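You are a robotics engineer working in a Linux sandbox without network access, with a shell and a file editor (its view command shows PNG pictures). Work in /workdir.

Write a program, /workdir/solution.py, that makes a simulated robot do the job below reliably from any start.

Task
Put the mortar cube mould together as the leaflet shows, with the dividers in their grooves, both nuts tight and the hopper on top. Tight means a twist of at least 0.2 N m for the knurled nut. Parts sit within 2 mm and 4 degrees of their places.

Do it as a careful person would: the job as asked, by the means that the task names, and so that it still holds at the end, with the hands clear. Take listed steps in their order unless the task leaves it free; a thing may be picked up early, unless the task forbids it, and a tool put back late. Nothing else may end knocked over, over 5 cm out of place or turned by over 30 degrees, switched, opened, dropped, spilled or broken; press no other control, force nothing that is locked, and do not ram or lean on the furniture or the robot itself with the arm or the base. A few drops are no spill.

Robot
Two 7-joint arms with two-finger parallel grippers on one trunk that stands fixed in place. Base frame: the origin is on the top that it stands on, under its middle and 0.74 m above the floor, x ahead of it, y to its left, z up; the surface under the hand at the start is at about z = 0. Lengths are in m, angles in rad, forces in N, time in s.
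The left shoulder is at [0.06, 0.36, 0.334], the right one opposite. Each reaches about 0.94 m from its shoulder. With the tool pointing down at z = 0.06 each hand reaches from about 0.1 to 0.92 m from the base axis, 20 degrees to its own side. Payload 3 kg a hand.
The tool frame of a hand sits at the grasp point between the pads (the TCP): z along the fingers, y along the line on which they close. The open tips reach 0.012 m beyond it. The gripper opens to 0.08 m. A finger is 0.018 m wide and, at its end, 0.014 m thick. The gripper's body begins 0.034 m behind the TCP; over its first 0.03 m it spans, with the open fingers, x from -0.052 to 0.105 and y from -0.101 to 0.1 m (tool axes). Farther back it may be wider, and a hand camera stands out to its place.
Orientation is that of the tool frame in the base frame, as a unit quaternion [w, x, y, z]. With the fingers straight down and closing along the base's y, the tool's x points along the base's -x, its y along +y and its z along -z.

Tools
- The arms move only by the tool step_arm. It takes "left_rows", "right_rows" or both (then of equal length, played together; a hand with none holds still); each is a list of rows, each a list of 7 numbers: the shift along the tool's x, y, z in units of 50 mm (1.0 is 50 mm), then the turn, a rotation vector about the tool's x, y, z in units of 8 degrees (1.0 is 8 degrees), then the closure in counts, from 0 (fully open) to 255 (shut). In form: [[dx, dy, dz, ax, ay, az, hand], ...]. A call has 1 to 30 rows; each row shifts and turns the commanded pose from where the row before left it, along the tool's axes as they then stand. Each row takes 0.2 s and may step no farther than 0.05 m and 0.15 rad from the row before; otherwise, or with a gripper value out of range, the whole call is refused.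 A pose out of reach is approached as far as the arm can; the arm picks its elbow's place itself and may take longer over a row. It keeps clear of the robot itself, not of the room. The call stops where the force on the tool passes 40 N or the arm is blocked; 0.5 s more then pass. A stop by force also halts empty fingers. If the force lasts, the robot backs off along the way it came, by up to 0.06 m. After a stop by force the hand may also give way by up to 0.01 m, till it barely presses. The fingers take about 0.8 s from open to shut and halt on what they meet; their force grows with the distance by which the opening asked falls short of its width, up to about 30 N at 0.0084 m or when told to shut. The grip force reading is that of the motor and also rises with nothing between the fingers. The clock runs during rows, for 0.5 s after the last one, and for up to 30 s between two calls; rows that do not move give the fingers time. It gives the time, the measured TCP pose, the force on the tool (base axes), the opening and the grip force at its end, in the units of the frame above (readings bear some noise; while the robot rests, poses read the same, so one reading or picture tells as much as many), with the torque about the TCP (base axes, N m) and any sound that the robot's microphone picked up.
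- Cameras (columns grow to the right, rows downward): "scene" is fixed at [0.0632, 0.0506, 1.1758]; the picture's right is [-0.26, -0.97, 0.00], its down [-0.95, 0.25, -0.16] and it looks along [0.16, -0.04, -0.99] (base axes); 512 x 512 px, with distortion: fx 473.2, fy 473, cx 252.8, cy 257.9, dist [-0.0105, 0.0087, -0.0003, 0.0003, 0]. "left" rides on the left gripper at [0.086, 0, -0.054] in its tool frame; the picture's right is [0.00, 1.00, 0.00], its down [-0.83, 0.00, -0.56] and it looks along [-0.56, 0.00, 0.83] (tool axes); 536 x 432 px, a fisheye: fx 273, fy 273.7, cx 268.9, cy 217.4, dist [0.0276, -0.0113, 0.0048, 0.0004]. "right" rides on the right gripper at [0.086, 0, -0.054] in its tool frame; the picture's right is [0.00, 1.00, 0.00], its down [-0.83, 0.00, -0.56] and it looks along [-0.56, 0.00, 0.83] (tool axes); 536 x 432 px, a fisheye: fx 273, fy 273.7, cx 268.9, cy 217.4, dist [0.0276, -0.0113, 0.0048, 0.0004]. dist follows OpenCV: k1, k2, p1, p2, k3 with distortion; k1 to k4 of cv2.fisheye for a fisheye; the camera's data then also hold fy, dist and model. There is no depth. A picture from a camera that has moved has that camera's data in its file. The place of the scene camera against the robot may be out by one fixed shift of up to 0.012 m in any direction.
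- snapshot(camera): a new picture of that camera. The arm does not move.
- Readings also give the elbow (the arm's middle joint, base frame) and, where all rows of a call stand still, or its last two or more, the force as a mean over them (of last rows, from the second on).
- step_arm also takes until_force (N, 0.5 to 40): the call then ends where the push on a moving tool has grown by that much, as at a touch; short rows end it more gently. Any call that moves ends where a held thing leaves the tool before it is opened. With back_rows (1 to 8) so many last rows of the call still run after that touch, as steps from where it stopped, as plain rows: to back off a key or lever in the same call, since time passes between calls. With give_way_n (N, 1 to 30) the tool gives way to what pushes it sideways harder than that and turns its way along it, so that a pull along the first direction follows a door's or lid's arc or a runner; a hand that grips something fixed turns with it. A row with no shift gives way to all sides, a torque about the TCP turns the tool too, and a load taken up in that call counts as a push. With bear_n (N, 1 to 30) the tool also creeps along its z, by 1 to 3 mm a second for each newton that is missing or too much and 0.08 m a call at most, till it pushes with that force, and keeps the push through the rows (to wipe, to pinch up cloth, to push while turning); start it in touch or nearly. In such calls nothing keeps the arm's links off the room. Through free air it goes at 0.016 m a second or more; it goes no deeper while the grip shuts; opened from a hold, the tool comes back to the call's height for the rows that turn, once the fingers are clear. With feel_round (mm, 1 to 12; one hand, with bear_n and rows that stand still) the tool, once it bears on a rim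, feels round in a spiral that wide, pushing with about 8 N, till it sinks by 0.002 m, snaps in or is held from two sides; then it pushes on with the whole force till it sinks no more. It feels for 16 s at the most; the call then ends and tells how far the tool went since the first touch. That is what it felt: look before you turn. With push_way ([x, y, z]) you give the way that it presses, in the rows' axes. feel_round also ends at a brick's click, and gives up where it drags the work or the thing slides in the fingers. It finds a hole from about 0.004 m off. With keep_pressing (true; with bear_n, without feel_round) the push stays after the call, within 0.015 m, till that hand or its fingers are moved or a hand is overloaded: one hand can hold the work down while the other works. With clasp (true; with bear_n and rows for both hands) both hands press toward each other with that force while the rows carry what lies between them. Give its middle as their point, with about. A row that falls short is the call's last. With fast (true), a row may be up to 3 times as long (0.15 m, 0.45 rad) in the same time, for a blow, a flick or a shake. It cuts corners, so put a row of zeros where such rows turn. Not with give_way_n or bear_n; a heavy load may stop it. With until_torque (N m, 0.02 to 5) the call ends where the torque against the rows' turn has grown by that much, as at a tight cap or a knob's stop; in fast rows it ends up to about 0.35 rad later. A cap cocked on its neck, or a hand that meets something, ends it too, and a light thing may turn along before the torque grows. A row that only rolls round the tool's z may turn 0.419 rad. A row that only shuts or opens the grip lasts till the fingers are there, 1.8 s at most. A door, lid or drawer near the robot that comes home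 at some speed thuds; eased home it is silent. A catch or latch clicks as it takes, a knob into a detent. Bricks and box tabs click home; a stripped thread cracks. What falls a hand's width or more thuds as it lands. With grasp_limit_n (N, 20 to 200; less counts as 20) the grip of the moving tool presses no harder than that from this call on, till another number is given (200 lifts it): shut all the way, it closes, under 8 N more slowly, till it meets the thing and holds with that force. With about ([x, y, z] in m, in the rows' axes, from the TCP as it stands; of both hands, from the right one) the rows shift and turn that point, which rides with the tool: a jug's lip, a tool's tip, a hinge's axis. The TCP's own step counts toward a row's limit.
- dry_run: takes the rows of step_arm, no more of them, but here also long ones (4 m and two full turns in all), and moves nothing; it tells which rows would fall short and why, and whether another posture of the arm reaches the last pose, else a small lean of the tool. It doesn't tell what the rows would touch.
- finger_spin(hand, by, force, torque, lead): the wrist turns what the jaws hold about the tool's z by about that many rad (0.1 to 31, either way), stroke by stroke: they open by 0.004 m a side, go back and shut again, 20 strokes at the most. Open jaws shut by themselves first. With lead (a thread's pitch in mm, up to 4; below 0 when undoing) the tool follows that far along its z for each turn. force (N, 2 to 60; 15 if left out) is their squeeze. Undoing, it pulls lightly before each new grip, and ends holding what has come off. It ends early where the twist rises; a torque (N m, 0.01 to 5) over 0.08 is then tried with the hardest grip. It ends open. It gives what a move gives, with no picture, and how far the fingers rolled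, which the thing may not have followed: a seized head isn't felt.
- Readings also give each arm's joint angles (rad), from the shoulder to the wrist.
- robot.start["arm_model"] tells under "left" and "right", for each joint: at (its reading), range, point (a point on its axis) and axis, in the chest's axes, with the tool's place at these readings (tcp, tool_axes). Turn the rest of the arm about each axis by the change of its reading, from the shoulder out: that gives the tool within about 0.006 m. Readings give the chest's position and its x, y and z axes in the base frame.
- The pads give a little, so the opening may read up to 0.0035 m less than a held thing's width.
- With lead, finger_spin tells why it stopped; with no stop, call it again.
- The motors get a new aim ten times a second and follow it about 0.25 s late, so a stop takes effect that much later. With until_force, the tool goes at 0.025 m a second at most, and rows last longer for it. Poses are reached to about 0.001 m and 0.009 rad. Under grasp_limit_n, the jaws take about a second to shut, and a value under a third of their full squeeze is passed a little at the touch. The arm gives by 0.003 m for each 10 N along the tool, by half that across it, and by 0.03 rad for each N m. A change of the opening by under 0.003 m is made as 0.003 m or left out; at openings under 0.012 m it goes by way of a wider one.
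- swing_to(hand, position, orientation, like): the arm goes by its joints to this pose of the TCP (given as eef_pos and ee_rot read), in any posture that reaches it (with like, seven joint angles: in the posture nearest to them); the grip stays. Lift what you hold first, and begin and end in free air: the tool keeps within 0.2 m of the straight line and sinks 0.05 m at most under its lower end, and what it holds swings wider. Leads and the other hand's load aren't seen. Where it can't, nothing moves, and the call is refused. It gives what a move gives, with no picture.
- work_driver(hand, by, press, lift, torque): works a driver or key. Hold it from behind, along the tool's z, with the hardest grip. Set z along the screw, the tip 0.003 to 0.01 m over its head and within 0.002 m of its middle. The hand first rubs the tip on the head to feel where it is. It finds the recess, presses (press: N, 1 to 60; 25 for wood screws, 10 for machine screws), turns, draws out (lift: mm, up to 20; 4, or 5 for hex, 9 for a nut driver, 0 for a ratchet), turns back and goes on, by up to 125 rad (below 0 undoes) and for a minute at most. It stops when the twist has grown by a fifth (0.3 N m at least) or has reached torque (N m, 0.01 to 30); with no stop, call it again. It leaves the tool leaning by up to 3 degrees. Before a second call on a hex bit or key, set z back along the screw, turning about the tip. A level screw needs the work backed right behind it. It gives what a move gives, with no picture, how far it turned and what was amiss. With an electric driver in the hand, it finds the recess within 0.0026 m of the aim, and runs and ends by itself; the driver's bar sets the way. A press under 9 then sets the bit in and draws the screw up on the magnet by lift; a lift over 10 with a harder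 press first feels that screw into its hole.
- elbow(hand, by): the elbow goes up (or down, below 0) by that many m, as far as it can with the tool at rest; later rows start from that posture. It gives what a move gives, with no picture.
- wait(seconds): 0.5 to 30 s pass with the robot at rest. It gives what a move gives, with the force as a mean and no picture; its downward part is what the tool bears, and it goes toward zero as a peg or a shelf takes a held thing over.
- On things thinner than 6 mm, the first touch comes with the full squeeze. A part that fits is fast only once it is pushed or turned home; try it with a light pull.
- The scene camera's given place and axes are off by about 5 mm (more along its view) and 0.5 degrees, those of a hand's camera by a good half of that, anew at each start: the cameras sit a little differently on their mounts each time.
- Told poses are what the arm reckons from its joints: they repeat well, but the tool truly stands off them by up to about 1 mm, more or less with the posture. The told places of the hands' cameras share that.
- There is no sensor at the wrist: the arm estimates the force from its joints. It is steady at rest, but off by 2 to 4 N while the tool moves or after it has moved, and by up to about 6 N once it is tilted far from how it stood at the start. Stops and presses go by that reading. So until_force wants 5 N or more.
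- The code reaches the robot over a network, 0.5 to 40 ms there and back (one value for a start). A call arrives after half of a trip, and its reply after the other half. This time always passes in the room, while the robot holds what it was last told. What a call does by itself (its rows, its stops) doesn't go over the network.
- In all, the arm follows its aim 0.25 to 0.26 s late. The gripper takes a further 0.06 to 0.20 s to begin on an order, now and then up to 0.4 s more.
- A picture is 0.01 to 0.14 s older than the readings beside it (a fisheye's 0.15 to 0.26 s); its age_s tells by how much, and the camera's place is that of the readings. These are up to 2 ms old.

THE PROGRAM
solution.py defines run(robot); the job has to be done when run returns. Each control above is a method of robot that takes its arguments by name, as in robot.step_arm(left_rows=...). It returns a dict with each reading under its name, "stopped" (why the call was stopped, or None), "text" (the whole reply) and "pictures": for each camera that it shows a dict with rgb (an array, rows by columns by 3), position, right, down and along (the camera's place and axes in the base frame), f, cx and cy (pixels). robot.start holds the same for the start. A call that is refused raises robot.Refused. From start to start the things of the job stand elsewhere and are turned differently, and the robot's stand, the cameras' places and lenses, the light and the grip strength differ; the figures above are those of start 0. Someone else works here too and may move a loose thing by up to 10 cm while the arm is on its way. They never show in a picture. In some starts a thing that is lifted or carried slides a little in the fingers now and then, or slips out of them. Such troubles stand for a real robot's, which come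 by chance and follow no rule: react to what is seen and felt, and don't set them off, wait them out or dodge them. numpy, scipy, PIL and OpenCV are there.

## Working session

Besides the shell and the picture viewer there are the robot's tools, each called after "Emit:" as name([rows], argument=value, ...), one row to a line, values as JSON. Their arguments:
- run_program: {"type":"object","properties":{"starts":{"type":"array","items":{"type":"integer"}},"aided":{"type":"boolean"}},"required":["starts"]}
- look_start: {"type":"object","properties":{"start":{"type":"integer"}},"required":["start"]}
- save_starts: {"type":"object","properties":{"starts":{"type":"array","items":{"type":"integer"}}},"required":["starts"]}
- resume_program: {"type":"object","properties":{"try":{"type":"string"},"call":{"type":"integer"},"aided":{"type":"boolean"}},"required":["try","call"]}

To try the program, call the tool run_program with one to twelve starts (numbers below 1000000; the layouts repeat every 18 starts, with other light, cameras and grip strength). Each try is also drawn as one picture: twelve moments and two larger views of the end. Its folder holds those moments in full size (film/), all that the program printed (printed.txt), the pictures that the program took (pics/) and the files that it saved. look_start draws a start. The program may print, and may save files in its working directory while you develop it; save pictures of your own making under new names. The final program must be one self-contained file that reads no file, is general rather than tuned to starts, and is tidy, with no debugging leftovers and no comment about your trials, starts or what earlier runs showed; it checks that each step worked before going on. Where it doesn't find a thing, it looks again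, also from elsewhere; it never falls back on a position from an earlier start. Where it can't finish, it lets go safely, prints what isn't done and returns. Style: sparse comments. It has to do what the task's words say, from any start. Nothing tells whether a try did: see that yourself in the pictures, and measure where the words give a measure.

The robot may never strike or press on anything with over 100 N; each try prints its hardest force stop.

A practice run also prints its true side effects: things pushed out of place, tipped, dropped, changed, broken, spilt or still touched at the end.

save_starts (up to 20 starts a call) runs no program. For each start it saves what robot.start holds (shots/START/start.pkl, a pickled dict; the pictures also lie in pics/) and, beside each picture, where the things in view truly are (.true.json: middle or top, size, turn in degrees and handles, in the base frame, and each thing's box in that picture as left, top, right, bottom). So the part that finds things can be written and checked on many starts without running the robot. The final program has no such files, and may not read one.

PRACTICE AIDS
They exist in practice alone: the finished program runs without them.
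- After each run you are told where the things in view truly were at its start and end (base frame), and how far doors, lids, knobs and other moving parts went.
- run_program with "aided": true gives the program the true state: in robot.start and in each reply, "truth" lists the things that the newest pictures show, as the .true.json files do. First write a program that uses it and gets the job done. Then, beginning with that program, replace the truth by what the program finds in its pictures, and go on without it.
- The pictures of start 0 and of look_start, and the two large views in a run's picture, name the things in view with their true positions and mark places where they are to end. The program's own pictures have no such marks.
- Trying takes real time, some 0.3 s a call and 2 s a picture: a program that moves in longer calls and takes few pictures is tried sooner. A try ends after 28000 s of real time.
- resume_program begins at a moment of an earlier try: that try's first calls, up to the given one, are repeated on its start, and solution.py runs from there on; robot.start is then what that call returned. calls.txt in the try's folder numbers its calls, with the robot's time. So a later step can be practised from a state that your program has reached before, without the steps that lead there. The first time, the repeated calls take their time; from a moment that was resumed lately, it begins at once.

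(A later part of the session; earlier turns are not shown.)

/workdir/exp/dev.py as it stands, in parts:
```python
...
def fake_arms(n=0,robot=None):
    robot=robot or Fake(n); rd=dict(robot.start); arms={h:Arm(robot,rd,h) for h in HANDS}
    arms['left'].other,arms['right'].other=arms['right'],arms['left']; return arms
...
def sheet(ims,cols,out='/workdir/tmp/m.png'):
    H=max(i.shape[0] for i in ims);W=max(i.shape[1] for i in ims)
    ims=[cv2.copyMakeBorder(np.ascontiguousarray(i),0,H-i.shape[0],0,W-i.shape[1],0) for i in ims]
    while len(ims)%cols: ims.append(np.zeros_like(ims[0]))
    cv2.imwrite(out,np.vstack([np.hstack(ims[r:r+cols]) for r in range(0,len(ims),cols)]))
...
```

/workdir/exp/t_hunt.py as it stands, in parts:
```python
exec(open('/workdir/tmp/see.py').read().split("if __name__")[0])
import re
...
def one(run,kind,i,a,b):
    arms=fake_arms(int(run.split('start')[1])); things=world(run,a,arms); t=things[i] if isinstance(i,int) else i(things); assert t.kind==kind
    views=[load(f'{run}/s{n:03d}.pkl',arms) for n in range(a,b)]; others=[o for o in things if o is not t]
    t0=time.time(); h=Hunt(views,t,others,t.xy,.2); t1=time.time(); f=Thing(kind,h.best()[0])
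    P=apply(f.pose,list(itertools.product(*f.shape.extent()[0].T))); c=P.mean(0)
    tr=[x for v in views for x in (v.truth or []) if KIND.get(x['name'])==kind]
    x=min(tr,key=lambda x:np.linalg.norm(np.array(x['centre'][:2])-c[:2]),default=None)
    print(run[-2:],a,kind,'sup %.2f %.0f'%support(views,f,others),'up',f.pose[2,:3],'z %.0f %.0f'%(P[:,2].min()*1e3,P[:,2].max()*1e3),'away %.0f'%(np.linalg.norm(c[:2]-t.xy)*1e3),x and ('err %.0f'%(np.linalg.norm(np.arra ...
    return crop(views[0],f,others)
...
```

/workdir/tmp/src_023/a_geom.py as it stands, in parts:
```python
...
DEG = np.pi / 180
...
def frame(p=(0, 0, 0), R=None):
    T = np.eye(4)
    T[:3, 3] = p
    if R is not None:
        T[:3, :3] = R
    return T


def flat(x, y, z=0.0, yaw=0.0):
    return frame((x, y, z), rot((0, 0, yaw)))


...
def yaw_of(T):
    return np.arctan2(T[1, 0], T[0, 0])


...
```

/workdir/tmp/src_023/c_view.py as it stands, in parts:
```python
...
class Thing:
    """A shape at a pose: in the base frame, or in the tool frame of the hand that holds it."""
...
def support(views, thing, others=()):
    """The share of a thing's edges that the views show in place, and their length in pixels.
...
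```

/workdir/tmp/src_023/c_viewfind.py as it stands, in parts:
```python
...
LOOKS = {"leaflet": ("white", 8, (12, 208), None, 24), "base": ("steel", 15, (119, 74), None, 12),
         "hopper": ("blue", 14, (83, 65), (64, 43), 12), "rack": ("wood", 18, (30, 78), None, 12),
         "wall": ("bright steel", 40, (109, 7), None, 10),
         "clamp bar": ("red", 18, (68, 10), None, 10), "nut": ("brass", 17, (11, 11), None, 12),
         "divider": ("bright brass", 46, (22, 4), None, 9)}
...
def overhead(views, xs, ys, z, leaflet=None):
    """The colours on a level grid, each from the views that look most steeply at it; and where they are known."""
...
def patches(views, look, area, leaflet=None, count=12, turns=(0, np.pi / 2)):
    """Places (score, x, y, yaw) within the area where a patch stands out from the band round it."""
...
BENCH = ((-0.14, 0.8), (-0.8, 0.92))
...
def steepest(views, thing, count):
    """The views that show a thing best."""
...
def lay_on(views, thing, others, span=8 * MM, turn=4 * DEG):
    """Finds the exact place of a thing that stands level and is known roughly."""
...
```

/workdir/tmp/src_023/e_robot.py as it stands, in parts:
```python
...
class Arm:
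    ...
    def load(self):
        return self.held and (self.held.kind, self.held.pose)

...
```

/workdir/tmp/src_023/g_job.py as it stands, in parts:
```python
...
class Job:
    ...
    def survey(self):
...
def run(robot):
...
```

```bash
cd /workdir && export OMP_NUM_THREADS=1; sed -n '596,612p;930,962p' runs/023_start58/log.txt | cut -c1-200; python - <<'EOF'
import pickle,numpy as np
np.set_printoptions(suppress=True,precision=3)
for r in ('023_start58','023_start76','022_start4','022_start22','021_start40'):
    try: tr,ts=pickle.load(open(f'/workdir/runs/{r}/survey.pkl','rb'))
    except Exception as e: print(r,e); continue
    for t in ts:
        if t[0]=='leaflet': print(r,t[1][:3,3],np.degrees(np.arctan2(t[1][1,0],t[1][0,0])))
EOF
grep -n "leaflet" src/*.py | cut -c1-170; cat tmp/see.py
```

```text
c430 711s step_arm l n=1  p=[357.0 276.0 53.9] F=[1.2 1.1 0.8] Tz=0.14 w=0.0289
c431 712s step_arm l n=3  p=[356.2 276.8 129.1] F=[1.9 0.5 0.9] Tz=0.03 w=0.0289
c432 713s wait l n=0 seconds=0.5 p=[356.5 276.7 128.8] F=[1.8 0.4 0.9] Tz=0.05 w=0.0289
snap s110 left
# sight [0.88 3220.74] [321.4 272.0 0.1][-0.0 0.0 138.6] seat off [0.0 0.0 0.0][0.0 0.0 0.0]
## seated divider  [-0.3 0.2 0.0][-0.0 -0.1 0.2] [0.65 170.23]
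## c433 plan divider left 4.5 from [198 491] grasp [0 0] pitch 32 skew 0 seat [24 -27] cpu 10
c434 726s swing_to l n=0  p=[509.6 439.0 131.9] F=[-5.6 1.0 11.6] Tz=-0.09 w=0.0289 J=[0.06 0.28 -0.34 2.26 0.46 1.06 0.39] dq=0.24 | stopped (left hand): the force on the tool passed its limit at 74 
## c434 TROUBLE Trouble('the left arm was stopped: stopped (left hand): the force on the tool passed its limit at 74 N (the readings are from after the stop); the commanded pose is now the measured on
## c434 plan divider left 5.6 from [198 491] grasp [0 0] pitch 42 skew 0 seat [24 -27] cpu 13
c435 742s swing_to l n=0  p=[197.5 490.9 130.8] F=[0.9 0.3 0.7] Tz=0.12 w=0.0289 J=[-0.58 -0.21 0.06 2.94 -0.30 1.12 -0.19] dq=0.02
c436 742s step_arm l n=1  p=[197.7 490.8 130.7] F=[0.8 0.4 0.6] Tz=0.12 w=0.0189
c437 744s wait l n=0 seconds=0.5 p=[197.7 490.9 130.7] F=[0.8 0.4 0.5] Tz=0.13 w=0.0189
snap s111 left
# confirm divider  [198.3 491.7 6.0][-0.0 0.0 6.1] [0.98 148.99]
c439 747s step_arm l n=3 until_force=10 p=[197.9 491.1 68.8] F=[1.6 -0.3 0.8] Tz=0.16 w=0.0189
c440 748s wait l n=0 seconds=0.5 p=[197.9 491.0 68.9] F=[1.5 -0.2 0.7] Tz=0.15 w=0.0189
c655 1048s step_arm l n=1  p=[396.2 206.3 82.3] F=[-0.4 2.4 0.3] Tz=0.04 w=0.0424
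# stroke 0.6 twist 0.40
c656 1050s step_arm l n=6 until_force=10 p=[395.0 207.6 82.1] F=[1.7 -0.9 -0.4] Tz=0.06 w=0.0424
c657 1052s step_arm l n=1  p=[395.0 207.6 82.0] F=[2.3 -0.7 -0.3] Tz=0.03 w=0.0262
c658 1054s step_arm l n=7 until_torque=0.9 p=[395.4 207.1 81.9] F=[-0.2 -0.4 1.4] Tz=0.15 w=0.0267
c659 1054s step_arm l n=1  p=[395.4 207.1 81.7] F=[0.4 -0.3 -1.5] Tz=0.11 w=0.0416
# stroke 1.2 twist 0.04
c660 1055s step_arm l n=2  p=[395.0 207.5 126.6] F=[1.8 0.3 -1.8] Tz=0.04 w=0.0416
## c660 tighten None cpu 2
## c660 plan nut left 2.9 from [429 596] grasp [0 0] pitch 32 skew 0 seat [98 0] cpu 4
c661 1063s swing_to l n=0  p=[476.9 427.2 120.6] F=[-1.0 -0.7 3.0] Tz=0.01 w=0.0416 J=[-0.43 0.18 0.24 2.43 0.04 0.86 -1.29] dq=1.24 | stopped (left hand): the force on the tool passed its limit at 44
## c661 TROUBLE Trouble('the left arm was stopped: stopped (left hand): the force on the tool passed its limit at 44 N (the readings are from after the stop); the commanded pose is now the measured on
## c661 plan nut left 2.9 from [429 596] grasp [0 0] pitch 32 skew 0 seat [98 0] cpu 4
c662 1067s swing_to l n=0  p=[474.9 437.4 118.0] F=[0.6 0.8 0.6] Tz=0.07 w=0.0416 J=[-0.42 0.18 0.22 2.43 0.02 0.85 -1.24] dq=0.70 | stopped (left hand): the force on the tool passed its limit at 40 N
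## c662 TROUBLE Trouble('the left arm was stopped: stopped (left hand): the force on the tool passed its limit at 40 N (the readings are from after the stop); the commanded pose is now the measured on
## c662 plan nut left 3.1 from [429 596] grasp [0 0] pitch 32 skew 0 seat [98 0] cpu 4
c663 1073s swing_to l n=0  p=[608.8 530.6 262.0] F=[-1.2 1.3 2.0] Tz=0.07 w=0.0416 J=[-0.38 0.08 0.11 2.22 -0.33 0.66 -0.83] dq=0.19 | stopped (left hand): the force on the tool passed its limit at 80
## c663 TROUBLE Trouble('the left arm was stopped: stopped (left hand): the force on the tool passed its limit at 80 N (the readings are from after the stop); the commanded pose is now the measured on
## c663 plan nut left 3.1 from [429 596] grasp [0 0] pitch 32 skew 0 seat [98 0] cpu 4
c664 1078s swing_to l n=0  p=[568.4 552.1 214.3] F=[0.6 -2.8 3.7] Tz=0.13 w=0.0416 J=[-0.21 0.10 -0.10 2.33 -0.52 0.61 -0.79] dq=0.47 | stopped (left hand): the force on the tool passed its limit at 6
## c664 TROUBLE Trouble('the left arm was stopped: stopped (left hand): the force on the tool passed its limit at 69 N (the readings are from after the stop); the commanded pose is now the measured on
## c664 plan nut left 3.1 from [429 596] grasp [0 0] pitch 32 skew 0 seat [98 0] cpu 3
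c665 1082s swing_to l n=0  p=[565.3 553.2 211.8] F=[0.0 1.6 -0.1] Tz=-0.04 w=0.0416 J=[-0.18 0.08 -0.16 2.37 -0.51 0.52 -0.85] dq=0.91 | stopped (left hand): the force on the tool passed its limit at 
## c665 TROUBLE Trouble('the left arm was stopped: stopped (left hand): the force on the tool passed its limit at 50 N (the readings are from after the stop); the commanded pose is now the measured on
## c665 plan nut left 4.5 from [429 596] grasp [0 0] pitch 32 skew 0 seat [98 0] cpu 3
c666 1088s swing_to l n=0  p=[509.1 537.2 123.8] F=[2.9 -0.4 0.9] Tz=0.01 w=0.0416 J=[0.28 0.23 -0.62 2.47 0.31 0.48 -0.04] dq=0.01
c667 1090s swing_to l n=0  p=[459.2 562.2 108.1] F=[1.8 -0.7 0.0] Tz=0.04 w=0.0416 J=[0.72 0.35 -1.07 2.58 1.11 0.42 0.77] dq=0.02
c668 1092s swing_to l n=0  p=[429.0 596.3 103.5] F=[0.9 -1.4 -1.0] Tz=0.12 w=0.0416 J=[0.94 0.66 -1.25 2.63 2.19 0.51 1.42] dq=0.04
c669 1093s step_arm l n=1  p=[428.8 596.2 103.5] F=[1.3 -1.4 -1.2] Tz=0.17 w=0.0475
c670 1094s wait l n=0 seconds=0.5 p=[428.8 596.2 103.5] F=[1.4 -1.4 -1.2] Tz=0.17 w=0.0475
snap s157 left
# confirm nut  [428.5 596.7 0.0][0.0 0.0 72.0] [0.71 165.87]
c672 1097s step_arm l n=3 until_force=10 p=[428.6 596.7 39.2] F=[1.8 -1.1 -0.6] Tz=0.24 w=0.0475
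023_start58 [0.783 0.422 0.   ] 8.687816712523356
023_start76 [0.462 0.355 0.   ] 10.735035311792283
022_start4 [ 0.779  0.422 -0.   ] 7.070747591099508
022_start22 [0.465 0.347 0.   ] 10.63845106245179
021_start40 [0.463 0.354 0.   ] 10.730835427662619
src/b_shapes.py:106:def leaflet_shape():
src/b_shapes.py:120:          "hopper": hopper_shape(), "leaflet": leaflet_shape()}
src/c_viewfind.py:22:LOOKS = {"leaflet": ("white", 8, (12, 208), None, 24), "base": ("steel", 15, (119, 74), None, 12),
src/c_viewfind.py:30:def behind_sheet(leaflet, eye, P):
src/c_viewfind.py:31:    back = inv(leaflet.pose @ pitched(-SHEET_LEAN))
src/c_viewfind.py:37:def overhead(views, xs, ys, z, leaflet=None):
src/c_viewfind.py:44:        if leaflet:
src/c_viewfind.py:45:            i = i[~behind_sheet(leaflet, view.eye, P[i])]
src/c_viewfind.py:64:def patches(views, look, area, leaflet=None, count=12, turns=(0, np.pi / 2)):
src/c_viewfind.py:70:    colour, known = overhead(views, xs, ys, height * MM, leaflet)
src/c_viewfind.py:72:    if look is LOOKS["leaflet"]:
src/c_viewfind.py:83:        if look is LOOKS["leaflet"]:
src/c_viewfind.py:105:KIT = {"leaflet": 1, "base": 1, "hopper": 1, "rack": 2, "wall": 3, "clamp bar": 2, "nut": 2, "divider": 8}
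src/c_viewfind.py:135:def rough_trim(views, things, leaflet):
src/c_viewfind.py:142:            for score, x, y, _ in patches([view], look, square(thing.xy, 0.015), leaflet, 1, (yaw_of(thing.pose), 0.08)):
src/c_viewfind.py:186:    if {a.kind, b.kind} == {"divider", "rack"} or b.kind == "leaflet" != a.kind:
src/c_viewfind.py:195:    leaflet = next((t for t in things if t.kind == "leaflet"), None)
src/c_viewfind.py:200:    for score, x, y, yaw in patches(views, LOOKS[kind], area, leaflet, 3 * count + 6,
src/c_viewfind.py:201:                                    (0, 0.7 if kind == "leaflet" else np.pi / 2)):
src/c_viewfind.py:203:        if kind == "leaflet":
src/c_viewfind.py:211:        lay_on(best, thing, known, 0.02 if kind == "leaflet" else 4 * MM, 3 * DEG)
src/c_viewhunt.py:50:                 for box in (t.shape.extent() if t.kind == "leaflet" else t.shape.boxes)]
src/e_robot.py:45:        leaflet = next((t for t in things if t.kind == "leaflet"), None)
src/e_robot.py:48:        if leaflet:
src/e_robot.py:49:            borders.append((yaw_of(leaflet.pose), leaflet.xy @ leaflet.pose[:2, 0] + 0.2))
src/e_robot.py:56:            if leaflet:
src/e_robot.py:57:                group.add(LEAFLET_SHEET, leaflet.pose @ pitched(-SHEET_LEAN), 0.007)
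src/e_robot.py:58:                group.add(LEAFLET_STAND, leaflet.pose, 0.007)
src/e_robot.py:62:            if thing.kind != "leaflet" and not thing.hand:
src/f_plan.py:268:    rooms = [Room(arm, [job.base] + job.all("leaflet"), other_q=PARK) for arm in job.arms]
src/f_plan.py:274:    """Chooses what to do next for one step of the leaflet."""
src/g_job.py:60:            if not (self.all("base") and self.all("leaflet")) or len(self.wanting()) > 2:
src/g_job.py:62:        if not (self.all("base") and self.all("leaflet")):
src/g_job.py:63:            raise Trouble("the base and the leaflet were not both found")
src/g_job.py:68:            rough_trim(views[arm], [t for t in self.things if t.kind not in ("leaflet", "rack", "hopper")],
src/g_job.py:69:                       self.all("leaflet")[0])
src/g_job.py:80:            fit(views[arm], [(t, ON_BENCH) for t in copies if t.kind != "leaflet"], copies, TRIM, (2, 1.5, 1, 1))
src/g_job.py:184:                if other.kind != "leaflet" and not other.hand and other.seat is None:
src/g_job.py:465:    # ------------------------------------------------------------ the leaflet's steps
# see.py run scale cols n n n ... : snapshots with the world model laid over
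exec(open('/workdir/exp/dev.py').read())
def world(run,n,arms):
    tr,ts=pickle.load(open(f'{run}/w{n:03d}.pkl','rb')); out=[]
    for h in arms: arms[h].trim[:],arms[h].bench[:]=tr[h]
    for k,p,h,s,*_ in ts:
        t=Thing(k,p); t.seat=s; t.hand=h and arms[h]; out.append(t)
    return out
if __name__=='__main__':
    run=glob.glob('/workdir/runs/'+sys.argv[1])[0]; arms=fake_arms(int(run.split('start')[1])); ims=[]
    for n in map(int,sys.argv[4:]):
        things=world(run,n,arms); v=load(f'{run}/s{n:03d}.pkl',arms)
        ims.append(overlay(v,[t for t in things if not t.hand or t.hand.hand==v.hand],float(sys.argv[2])))
    sheet(ims,int(sys.argv[3]))
```

View /workdir/runs/023_start58/film.png

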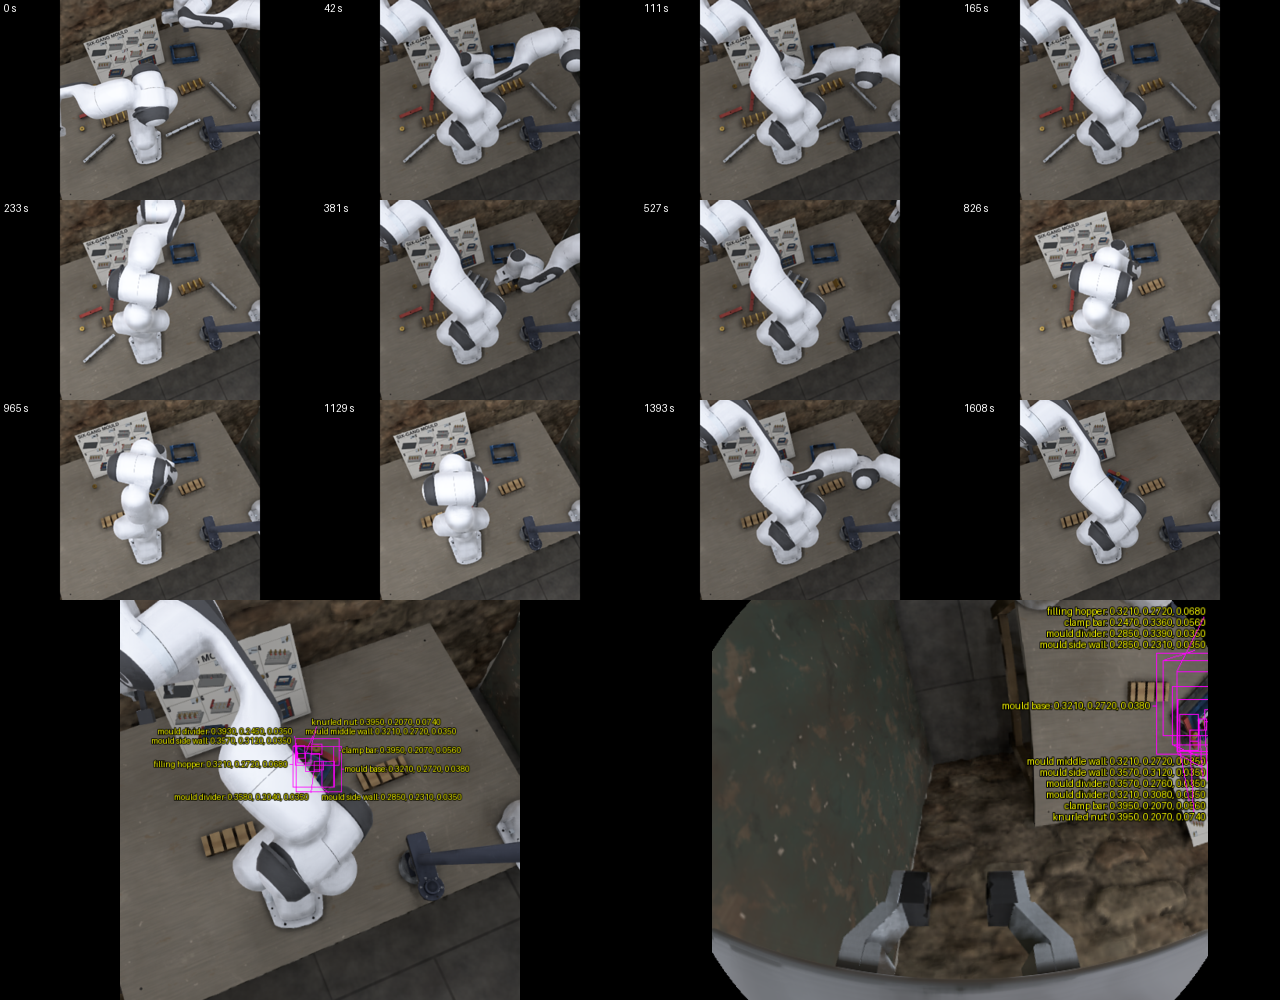

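```bash
cd /workdir && export OMP_NUM_THREADS=1; python - <<'EOF'
import pickle,numpy as np,glob,collections
d=collections.defaultdict(list)
for f in sorted(glob.glob('/workdir/runs/*/survey.pkl')):
    r=f.split('/')[-2]; n=int(r.split('start')[1])
    try: tr,ts=pickle.load(open(f,'rb'))
    except Exception as e: continue
    for t in ts:
        if t[0]=='leaflet': d[n%18].append('%s/%d:(%.0f %.0f %.0f)'%(r[1:3],n,*t[1][:2,3]*1e3,np.degrees(np.arctan2(t[1][1,0],t[1][0,0]))))
for k in sorted(d): print(k,*d[k][-8:])
EOF
sed -n 1,135p src/c_viewfind.py; sed -n 180,225p src/c_viewfind.py; sed -n 100,118p src/b_shapes.py
```

```text
0 10/18:(578 19 -11) 16/36:(576 20 -11) 22/0:(578 18 -11) 22/18:(578 20 -11) 23/54:(578 19 -11)
1 10/19:(545 6 -5) 16/37:(546 6 -5) 21/19:(545 7 -5)
2 16/38:(553 35 10) 21/38:(553 33 10)
3 10/21:(566 8 -8) 22/21:(566 8 -8) 22/3:(567 8 -8) 23/57:(567 8 -8)
4 10/22:(465 347 11) 16/40:(464 347 11) 21/40:(463 354 11) 22/22:(465 347 11) 22/4:(779 422 7) 23/58:(783 422 9) 23/76:(462 355 11)
5 09/5:(565 78 9) 10/23:(565 78 9) 22/5:(565 78 9) 23/59:(564 79 9)
6 16/42:(484 77 -3) 21/42:(484 78 -3) 23/60:(484 77 -3)
7 16/43:(559 39 6) 21/43:(559 39 6)
8 10/26:(542 138 9) 21/26:(541 143 9)
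9 16/45:(539 -96 -0) 21/45:(538 -97 -0)
10 16/46:(561 25 6) 21/46:(561 25 6) 22/10:(561 25 6) 22/46:(561 25 6) 23/64:(561 27 6) 23/82:(562 25 6)
11 16/47:(564 -20 10) 21/47:(564 -21 10)
12 09/12:(552 213 6) 16/48:(551 214 6) 22/12:(550 226 6) 23/66:(552 213 6)
13 16/49:(583 -147 7) 22/13:(584 -154 7) 23/67:(584 -154 7)
14 09/14:(573 23 -9) 21/14:(572 12 -9)
15 10/33:(553 147 2) 21/33:(552 155 2)
16 09/16:(577 -24 -14) 10/34:(579 -23 -14) 22/16:(577 -24 -14) 23/70:(577 -25 -14)
17 16/53:(603 -164 17) 21/53:(603 -164 17) 23/71:(604 -164 17)


# ---------------------------------------------------------------- finding things by colour and outline

def ramp(x, zero, one):
    return np.clip((x - zero) / (one - zero), 0, 1)


def shade(name, colour):
    """How well colours fit a material; they come as logarithms against the bench's colour."""
    light, red, yellow = colour.mean(-1), colour[..., 0] - colour[..., 1], colour[..., 1] - colour[..., 2]
    blue = ramp(-red - yellow, 0.3, 0.6)
    steel = ramp(-red - yellow, 0.05, 0.16) * (1 - blue) * ramp(light, -0.9, -0.5)
    white = ramp(light, 0.15, 0.5) * ramp(yellow + red, 0.15, 0.0) * (1 - blue)
    brass = ramp(yellow, 0.15, 0.35) * ramp(red - yellow, 0.1, -0.1)
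    return {"red": ramp(red - 0.5 * np.maximum(yellow, 0), 0.15, 0.4), "blue": blue, "wood": ramp(yellow, 0.06, 0.18),
            "brass": brass, "bright brass": brass * ramp(light, -0.7, 0.1),
            "steel": steel, "white": white, "bright steel": np.maximum(white, steel * ramp(light, -0.6, 0.1))}[name]


# Seen from above: material, height, half sizes of the patch and of its hole, width of the band round it (mm).
LOOKS = {"leaflet": ("white", 8, (12, 208), None, 24), "base": ("steel", 15, (119, 74), None, 12),
         "hopper": ("blue", 14, (83, 65), (64, 43), 12), "rack": ("wood", 18, (30, 78), None, 12),
         "wall": ("bright steel", 40, (109, 7), None, 10),
         "clamp bar": ("red", 18, (68, 10), None, 10), "nut": ("brass", 17, (11, 11), None, 12),
         "divider": ("bright brass", 46, (22, 4), None, 9)}
CELL = 3 * MM


def behind_sheet(leaflet, eye, P):
    back = inv(leaflet.pose @ pitched(-SHEET_LEAN))
    e, p = apply(back, eye), apply(back, P)
    hit = e + (p - e) * (e[2] / np.maximum(e[2] - p[:, 2], 1e-6))[:, None]
    return (p[:, 2] < 0) & (np.abs(hit[:, 1]) < SHEET[0] * MM / 2) & (hit[:, 0] > 0) & (hit[:, 0] < SHEET[1] * MM)


def overhead(views, xs, ys, z, leaflet=None):
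    """The colours on a level grid, each from the views that look most steeply at it; and where they are known."""
    P = np.stack(np.broadcast_arrays(xs[None], ys[:, None], z), -1).reshape(-1, 3)
    colour, weight = np.zeros((len(P), 3)), np.zeros(len(P))
    for view in views:
        steep = unit(view.eye - P)[:, 2]
        i = np.flatnonzero(steep > 0.55)
        if leaflet:
            i = i[~behind_sheet(leaflet, view.eye, P[i])]
        uv = view.project(P[i])
        ok = view.shows(P[i], uv)
        i, uv = i[ok], np.rint(uv[ok]).astype(int)
        w = steep[i] ** 16 / view.eye[2] ** 2
        colour[i] += w[:, None] * np.log((view.rgb[uv[:, 1], uv[:, 0]] + 4) / (view.bench + 4))
        weight[i] += w
    shape = len(ys), len(xs)
    return (colour / (weight[:, None] + 1e-12)).reshape(*shape, 3), (weight > 0).reshape(shape)


def summit(a, b, c):
    return 0.5 * (a - c) / np.minimum(a - 2 * b + c, -1e-6)


def square(xy, reach):
    return [(v - reach, v + reach) for v in xy]


def patches(views, look, area, leaflet=None, count=12, turns=(0, np.pi / 2)):
    """Places (score, x, y, yaw) within the area where a patch stands out from the band round it."""
    material, height, half, hole, band = look
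    size = int((np.hypot(*half) + band) * MM / CELL) + 2
    (x0, x1), (y0, y1) = area
    xs, ys = np.arange(x0 - size * CELL, x1 + size * CELL, CELL), np.arange(y0 - size * CELL, y1 + size * CELL, CELL)
    colour, known = overhead(views, xs, ys, height * MM, leaflet)
    value, known = (shade(material, colour) * known).astype(np.float32), known.astype(np.float32)
    if look is LOOKS["leaflet"]:
        value = cv2.morphologyEx(value, cv2.MORPH_CLOSE, np.ones((9, 45), np.uint8).T)
    u, v = np.meshgrid(*[np.arange(-size, size + 1) * CELL / MM] * 2)
    best, best_yaw = np.zeros(value.shape), np.zeros(value.shape)
    n = int(turns[1] * max(half) / 7)
    for yaw in turns[0] + np.arange(-n, n + 1) * turns[1] / (n + 0.5):
        a, b = u * np.cos(yaw) + v * np.sin(yaw), v * np.cos(yaw) - u * np.sin(yaw)
        out = np.maximum(np.abs(a) - half[0], np.abs(b) - half[1])
        if hole:
            out = np.maximum(out, -np.maximum(np.abs(a) - hole[0], np.abs(b) - hole[1]))
        inside, around = ramp(out, 1.5, -1.5) * (out > -20), ramp(out, 0, 3) * (out < band)
        if look is LOOKS["leaflet"]:
            around = around * (a < half[0])
        elif half[0] > 4 * half[1]:
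            around = around * np.where(np.abs(b) < half[1], 3, 1)
        inside, around = inside / inside.sum(), around / around.sum()
        score = cv2.filter2D(value, -1, (inside - around).astype(np.float32), borderType=cv2.BORDER_CONSTANT)
        best_yaw[score > best] = yaw
        best = np.maximum(best, score)
    peak = (best >= cv2.dilate(best, np.ones((9, 9)))) & (best > 0.15)
    rows, columns = np.array(np.nonzero(peak[size:-size, size:-size])) + size
    order = np.argsort(-best[rows, columns])[:count]
    return [(best[i, j], xs[j] + CELL * summit(*best[i, j - 1:j + 2]), ys[i] + CELL * summit(*best[i - 1:i + 2, j]),
             best_yaw[i, j]) for i, j in zip(rows[order], columns[order])]


def bench_colour(views):
    x, y = np.meshgrid(np.arange(0.1, 0.45, 0.01), np.arange(-0.45, 0.5, 0.01))
    P = np.c_[x.ravel(), y.ravel(), np.zeros(x.size)]
    seen = [view.project(P)[view.shows(P)].astype(int) for view in views]
    return np.median(np.concatenate([view.rgb[uv[:, 1], uv[:, 0]] for view, uv in zip(views, seen)]), 0)


KIT = {"leaflet": 1, "base": 1, "hopper": 1, "rack": 2, "wall": 3, "clamp bar": 2, "nut": 2, "divider": 8}
BENCH = ((-0.14, 0.8), (-0.8, 0.92))
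ON_BENCH = np.array([6 * MM, 6 * MM, 0, 0, 0, 4 * DEG])
TRIM = np.array([3 * MM, 3 * MM, 5 * MM] + [0.3 * DEG] * 3)


def steepest(views, thing, count):
    """The views that show a thing best."""
    def worth(view):
        sight = view.eye - thing.pose[:3, 3]
        corners = apply(thing.pose, thing.shape.points[::len(thing.shape.points) // 20 + 1])
        return view.shows(corners).mean() * unit(sight)[2] ** 3 / np.linalg.norm(sight)
    return [v for w, v in sorted(((worth(v), v) for v in views), key=lambda pair: -pair[0])[:count] if w > 0]


def lay_on(views, thing, others, span=8 * MM, turn=4 * DEG):
    """Finds the exact place of a thing that stands level and is known roughly."""
    if not views:
        return
    size = np.abs(thing.shape.bounds()).max()
    pixel = min(np.linalg.norm(v.eye - thing.pose[:3, 3]) / v.focal[0] for v in views)
    turn = 0 if thing.kind == "nut" and tilt_of(thing.pose) < 0.5 else turn
    while span > 1.5 * pixel:
        pitch = max(0.7 * pixel, span / 8)
        steps = grid((span, pitch), (span, pitch), None, None, None, (turn, max(pitch / size, turn / 8)) if turn else None)
        search(views, thing, others, steps, min(40, (span + turn * size) / pixel + 3))
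        span, turn = span / 3, turn / 3
    fit(views, [(thing, ON_BENCH * (1, 1, 1, 1, 1, turn > 0))], others)


def rough_trim(views, things, leaflet):
    pattern = np.abs(cv2.blur(grey, (2, 1)) - cv2.blur(grey, (9, 1))).ravel()
    middle, flanks = np.tile(np.abs(x) < 33, 3) & seen, np.tile(np.abs(x) > 43, 3) & seen
    return np.median(pattern[middle]) / np.median(pattern[flanks]) if min(middle.sum(), flanks.sum()) > 100 else None


def overlap(a, b):
    if {a.kind, b.kind} == {"divider", "rack"} or b.kind == "leaflet" != a.kind:
        return False
    other = Obstacles()
    other.add(b.shape.extent() * (1, 1, 10), levelled(b.pose, 0), 0)
    return other.to_boxes(a.shape.extent() * (1, 1, 10), levelled(a.pose, 0)[None])[0] < -3 * MM


def spot(kind, views, area, things, count):
    """Up to count things of a kind that stand in the area, apart from the things known."""
    leaflet = next((t for t in things if t.kind == "leaflet"), None)
    slots = [t.pose @ frame((0, y * MM, RACK_FLOOR * MM)) for t in things if t.kind == "rack" for y in RACK_SLOTS]
    found, robot = [], Obstacles()
    for boxes, y in ((MAST[:2], 0), (PEDESTAL, 0.36), (PEDESTAL, -0.36)):
        robot.add(boxes, flat(0.06 * (y != 0), y), 0)
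    for score, x, y, yaw in patches(views, LOOKS[kind], area, leaflet, 3 * count + 6,
                                    (0, 0.7 if kind == "leaflet" else np.pi / 2)):
        thing = Thing(kind, flat(x, y, 0, yaw))
        if kind == "leaflet":
            thing.pose = thing.pose @ frame((-0.012, 0, 0))
        if kind == "divider":
            thing.pose = next((T for T in slots if np.linalg.norm(T[:2, 3] - (x, y)) < 0.014), thing.pose)
        known = things + [t for _, t in found]
        if robot.to_boxes(thing.shape.extent(), thing.pose[None])[0] < -0.012 or any(overlap(thing, t) for t in known):
            continue
        best = steepest(views, thing, 3)
        lay_on(best, thing, known, 0.02 if kind == "leaflet" else 4 * MM, 3 * DEG)
        share = support(best, thing, known)[0]
        if score + share > 0.85:
            found.append((score + share, thing))
        if sum(worth > 1.2 for worth, _ in found) == count:
            break
    return [thing for _, thing in sorted(found, key=lambda pair: -pair[0])[:count]]


IN_HAND = np.array([1 * MM, 0.6 * MM, 0.6 * MM, 0.3 * DEG, 0.5 * DEG, 0.3 * DEG])


def feel(view, thing, others):
    """Finds how a held thing lies in the fingers, where it may have slid down or swung; returns the support."""
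    sigma = IN_HAND * (1, 1, 1, 6 if thing.kind == "hopper" else 1, 1, 1)
        s.line((-83, e * 65.3, 0), (83, e * 65.3, 0))
        s.line((e * 83, -62, 7), (e * 83, 62, 7))
    s.hull = s.boxes
    return s


def leaflet_shape():
    """The sheet on its stand: x runs from its foot to the back; the stand is taken as stairs."""
    s = Shape(4.0)
    w, back, top = SHEET[0] / 2, SHEET[1] * np.cos(SHEET_LEAN), SHEET[1] * np.sin(SHEET_LEAN)
    corners = [(0, -w, 3), (0, w, 3), (back, w, top + 3), (back, -w, top + 3)]
    for a, b in zip(corners, corners[1:] + corners[:1]):
        s.line(a, b)
    for k in np.arange(1, 12) / 12:
        s.box((k * back + 4, back), (-w + 2, w - 2), (0, k * top))
    return s


SHAPES = {"base": base_shape(), "wall": wall_shape(0), "side wall": wall_shape(1), "middle wall": wall_shape(2),
```

```bash
cd /workdir && export OMP_NUM_THREADS=1; cat exp/dev.py | head -60; ls exp; cat > tmp/l1.py <<'EOF'
exec(open('/workdir/tmp/see.py').read().split("if __name__")[0])
import re
def survey_views(run):
    log=open(run+'/log.txt').read().split('# trim')[0]
    ns=[int(n) for n in re.findall(r'snap s(\d+)',log)]
    arms=fake_arms(int(run.split('start')[1])); tr,ts=pickle.load(open(run+'/survey.pkl','rb'))
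    for h in arms: arms[h].trim[:],arms[h].bench[:]=tr[h]
    return [load(f'{run}/s{n:03d}.pkl',arms) for n in ns],ts
if __name__=='__main__':
  ims=[]
  for r in sys.argv[1:]:
    views,ts=survey_views('/workdir/runs/'+r)
    for vs in (views[:8],views):
        print(r,len(vs))
        for score,x,y,yaw in patches(vs,LOOKS['leaflet'],BENCH,None,9,(0,.7)):
            t=Thing('leaflet',flat(x,y,0,yaw)@frame((-.012,0,0))); best=steepest(vs,t,3); lay_on(best,t,[],.02,3*DEG)
            print('  %.2f %.0f %.0f %.0f'%(score,x*1e3,y*1e3,yaw/DEG),'-> %.0f %.0f %.0f'%(*t.xy*1e3,yaw_of(t.pose)/DEG),'sup %.2f %.0f'%support(best,t,[]),'all %.2f %.0f'%support(vs,t,[]))
    c,k=overhead(views,np.arange(0,1,.002),np.arange(-.2,.9,.002),.008)
    ims.append(np.clip(np.exp(c)*110*k[...,None],0,255).astype(np.uint8).transpose(1,0,2)[::-1,::-1,::-1].copy())
  sheet(ims,3)
EOF
python tmp/l1.py 023_start58 022_start4 023_start76
```

```text
import pickle,glob,sys,os,time
def _src(*fs):
    for f in fs: exec(compile(open('/workdir/'+f).read(),f,'exec'),globals())
_src(*[f[len('/workdir/'):] for f in sorted(glob.glob('/workdir/src/*.py'))])
np.set_printoptions(suppress=True,linewidth=200,precision=2)
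def tool_of(rd,h):
    q=rd[h+'_ee_rot']; return frame(rd[h+'_eef_pos'],Rotation.from_quat([*q[1:],q[0]]).as_matrix())
class Fake:
    class Refused(Exception): pass
    def __init__(s,n=0): s.start=pickle.load(open(f'/workdir/shots/{n%18}/start.pkl','rb'))
def fake_arms(n=0,robot=None):
    robot=robot or Fake(n); rd=dict(robot.start); arms={h:Arm(robot,rd,h) for h in HANDS}
    arms['left'].other,arms['right'].other=arms['right'],arms['left']; return arms
def load(f,arms):
    p=pickle.load(open(f,'rb')); h=p['cam']; a=arms[h]; a.readings.update(p['read'])
    a.robot.wait=lambda seconds:{}
    a.robot.snapshot=lambda camera:{'pictures':{h:p}}
    v=a.look(); v.name=os.path.basename(f); v.hand=h; v.truth=p.get('truth'); v.read=p['read']; return v
def overlay(v,things,sc=2,crop=None,others=None):
    im=v.rgb.astype(np.uint8)[...,::-1].copy(); im[v.free==0]//=2
    im=cv2.resize(im,None,fx=sc,fy=sc,interpolation=cv2.INTER_CUBIC)
    for t in things:
        e=Edges(v,t,others or things,2.5)
        if not len(e): continue
        at,hh=e.peaks(); ok=((np.abs(at)<1)&(hh>1.3*EDGE_FLOOR)).any(1)
        for uv,o in zip(e.uv,ok):
            cv2.circle(im,tuple(np.rint(((uv+.5)*sc-.5)*4).astype(int)),2 if sc<2 else 3,(0,255,0) if o else (255,0,255),-1,cv2.LINE_AA,2)
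    if crop: im=im[int(crop[1]*sc):int(crop[3]*sc),int(crop[0]*sc):int(crop[2]*sc)]
    return im[::-1,::-1]
def sheet(ims,cols,out='/workdir/tmp/m.png'):
    H=max(i.shape[0] for i in ims);W=max(i.shape[1] for i in ims)
    ims=[cv2.copyMakeBorder(np.ascontiguousarray(i),0,H-i.shape[0],0,W-i.shape[1],0) for i in ims]
    while len(ims)%cols: ims.append(np.zeros_like(ims[0]))
    cv2.imwrite(out,np.vstack([np.hstack(ims[r:r+cols]) for r in range(0,len(ims),cols)]))
import json
KIND={'mould base':'base','mould middle wall':'middle wall','mould side wall':'side wall','mould divider':'divider','clamp bar':'clamp bar','filling hopper':'hopper','knurled nut':'nut'}
def things_from(lst):
    out={}
    for t in lst:
        k=KIND[t['name']]; yaw=t['yaw']+(90 if k in('divider','clamp bar') else 0)
        out[(k,tuple(t['centre']))]=Thing(k,flat(*t['centre'][:2],t['foot_top_z'][0],yaw*DEG))
    return list(out.values())
def truth_of(n):
    return things_from([t for c in ('scene','left','right') for t in json.load(open(f'/workdir/shots/{n%18}/pics/000_{c}.true.json'))['things']])
def rundir(n): return f'/workdir/runs/00{5 if n<6 else 6}_start{n}'
def views_of(n):
    arms=fake_arms(n); return [load(f,arms) for f in sorted(glob.glob(rundir(n)+'/s*.pkl'))]
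dev.py
dims.py
e1.py
e10.py
e2.py
e3.py
e4.py
e5.py
e6.py
e7.py
e8.py
e9.py
lib0.py
mos.py
n1.py
n2.py
n3.py
rec.py
rec2.py
res.py
shapes_dev.py
t_cal.py
t_e4.py
t_feel.py
t_find.py
t_hunt.py
t_job.py
t_kin.py
t_mast.py
t_plan.py
t_survey.py
zoom.py
023_start58 8
  0.65 479 350 10 -> 463 355 11 sup 0.50 1477 all 0.54 1887
  0.55 785 420 6 -> 763 416 11 sup 0.33 614 all 0.32 694
  0.51 24 239 12 -> 8 245 13 sup 0.14 863 all 0.14 863
  0.39 57 84 12 -> 53 63 14 sup 0.27 1501 all 0.27 1589
  0.36 -65 492 -2 -> -90 480 1 sup 0.23 257 all 0.23 257
  0.34 -68 400 0 -> -82 395 -3 sup 0.23 138 all 0.23 138
  0.34 -69 351 0 -> -84 347 -1 sup 0.23 411 all 0.23 411
  0.32 545 481 -22 -> 552 499 -21 sup 0.36 895 all 0.36 1047
  0.32 -68 -313 2 -> -71 -322 3 sup 0.43 340 all 0.43 340
023_start58 16
  0.65 479 350 10 -> 464 347 11 sup 0.61 1500 all 0.62 3869
  0.55 785 420 6 -> 763 416 11 sup 0.33 614 all 0.35 1006
  0.51 24 239 12 -> 8 245 13 sup 0.14 899 all 0.14 957
  0.39 56 80 10 -> 46 78 11 sup 0.17 1367 all 0.16 1559
  0.36 -65 492 -2 -> -90 480 1 sup 0.23 257 all 0.05 313
  0.34 -68 400 0 -> -83 389 -1 sup 0.17 289 all 0.09 508
  0.34 -69 351 0 -> -84 347 -1 sup 0.23 411 all 0.08 506
  0.32 24 600 20 -> 9 597 22 sup 0.20 995 all 0.20 1042
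  0.32 544 571 -39 -> 546 573 -36 sup 0.30 1027 all 0.21 1968
022_start4 8
  0.65 479 348 10 -> 464 347 11 sup 0.54 1506 all 0.55 2103
  0.58 788 418 4 -> 790 423 9 sup 0.41 625 all 0.39 720
  0.54 25 239 12 -> 10 233 14 sup 0.13 995 all 0.13 995
  0.46 34 197 12 -> 23 185 15 sup 0.11 1148 all 0.11 1163
  0.36 584 450 -6 -> 582 460 -8 sup 0.35 757 all 0.34 1019
  0.35 -23 313 23 -> -17 321 22 sup 0.18 746 all 0.18 746
  0.34 555 490 -23 -> 551 515 -24 sup 0.32 862 all 0.32 1168
  0.32 -62 495 -2 -> -79 506 -2 sup 0.24 104 all 0.24 104
  0.32 -67 -311 2 -> -75 -311 3 sup 0.28 361 all 0.28 361
022_start4 16
  0.67 479 348 10 -> 464 347 11 sup 0.57 1635 all 0.61 4179
  0.58 788 418 4 -> 790 423 9 sup 0.41 625 all 0.37 1136
  0.54 25 239 12 -> 10 233 14 sup 0.13 995 all 0.14 1118
  0.46 34 197 12 -> 19 200 13 sup 0.07 996 all 0.10 1281
  0.36 28 592 20 -> 27 583 18 sup 0.21 1048 all 0.20 1088
  0.36 44 550 20 -> 19 536 19 sup 0.21 1010 all 0.21 1042
  0.35 585 453 -6 -> 582 461 -8 sup 0.32 999 all 0.28 1947
  0.35 -23 313 23 -> -17 322 22 sup 0.17 745 all 0.17 908
  0.35 554 489 -23 -> 551 514 -24 sup 0.33 1098 all 0.30 2111
023_start76 8
  0.84 477 347 10 -> 464 347 11 sup 0.52 1538 all 0.58 2157
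  0.59 26 243 10 -> 8 241 13 sup 0.17 959 all 0.17 960
  0.50 791 415 6 -> 799 423 10 sup 0.39 667 all 0.41 739
  0.35 569 516 -31 -> 561 540 -28 sup 0.26 1035 all 0.28 1277
  0.33 -50 504 -8 -> -65 528 -5 sup 0.10 421 all 0.10 421
  0.32 -64 462 -2 -> -80 457 -5 sup 0.11 291 all 0.11 291
  0.32 -68 334 0 -> -84 352 -2 sup 0.36 430 all 0.36 430
  0.32 -68 391 0 -> -85 399 -3 sup 0.37 266 all 0.37 266
  0.31 19 613 18 -> 5 614 15 sup 0.16 863 all 0.16 863
023_start76 16
  0.82 478 347 10 -> 462 355 11 sup 0.49 1634 all 0.51 4151
  0.59 26 244 10 -> 12 235 13 sup 0.17 993 all 0.21 1104
  0.50 791 415 6 -> 799 423 10 sup 0.39 667 all 0.39 1086
  0.38 25 601 20 -> 11 604 20 sup 0.18 1017 all 0.18 1098
  0.38 34 580 22 -> 20 583 22 sup 0.22 1051 all 0.21 1146
  0.38 39 565 22 -> 26 554 20 sup 0.24 1050 all 0.24 1135
  0.36 569 517 -31 -> 543 518 -32 sup 0.22 1169 all 0.27 2414
  0.33 -50 504 -8 -> -66 521 -5 sup 0.11 413 all 0.11 424
  0.32 -64 462 -2 -> -71 453 -5 sup 0.13 332 all 0.17 439
```

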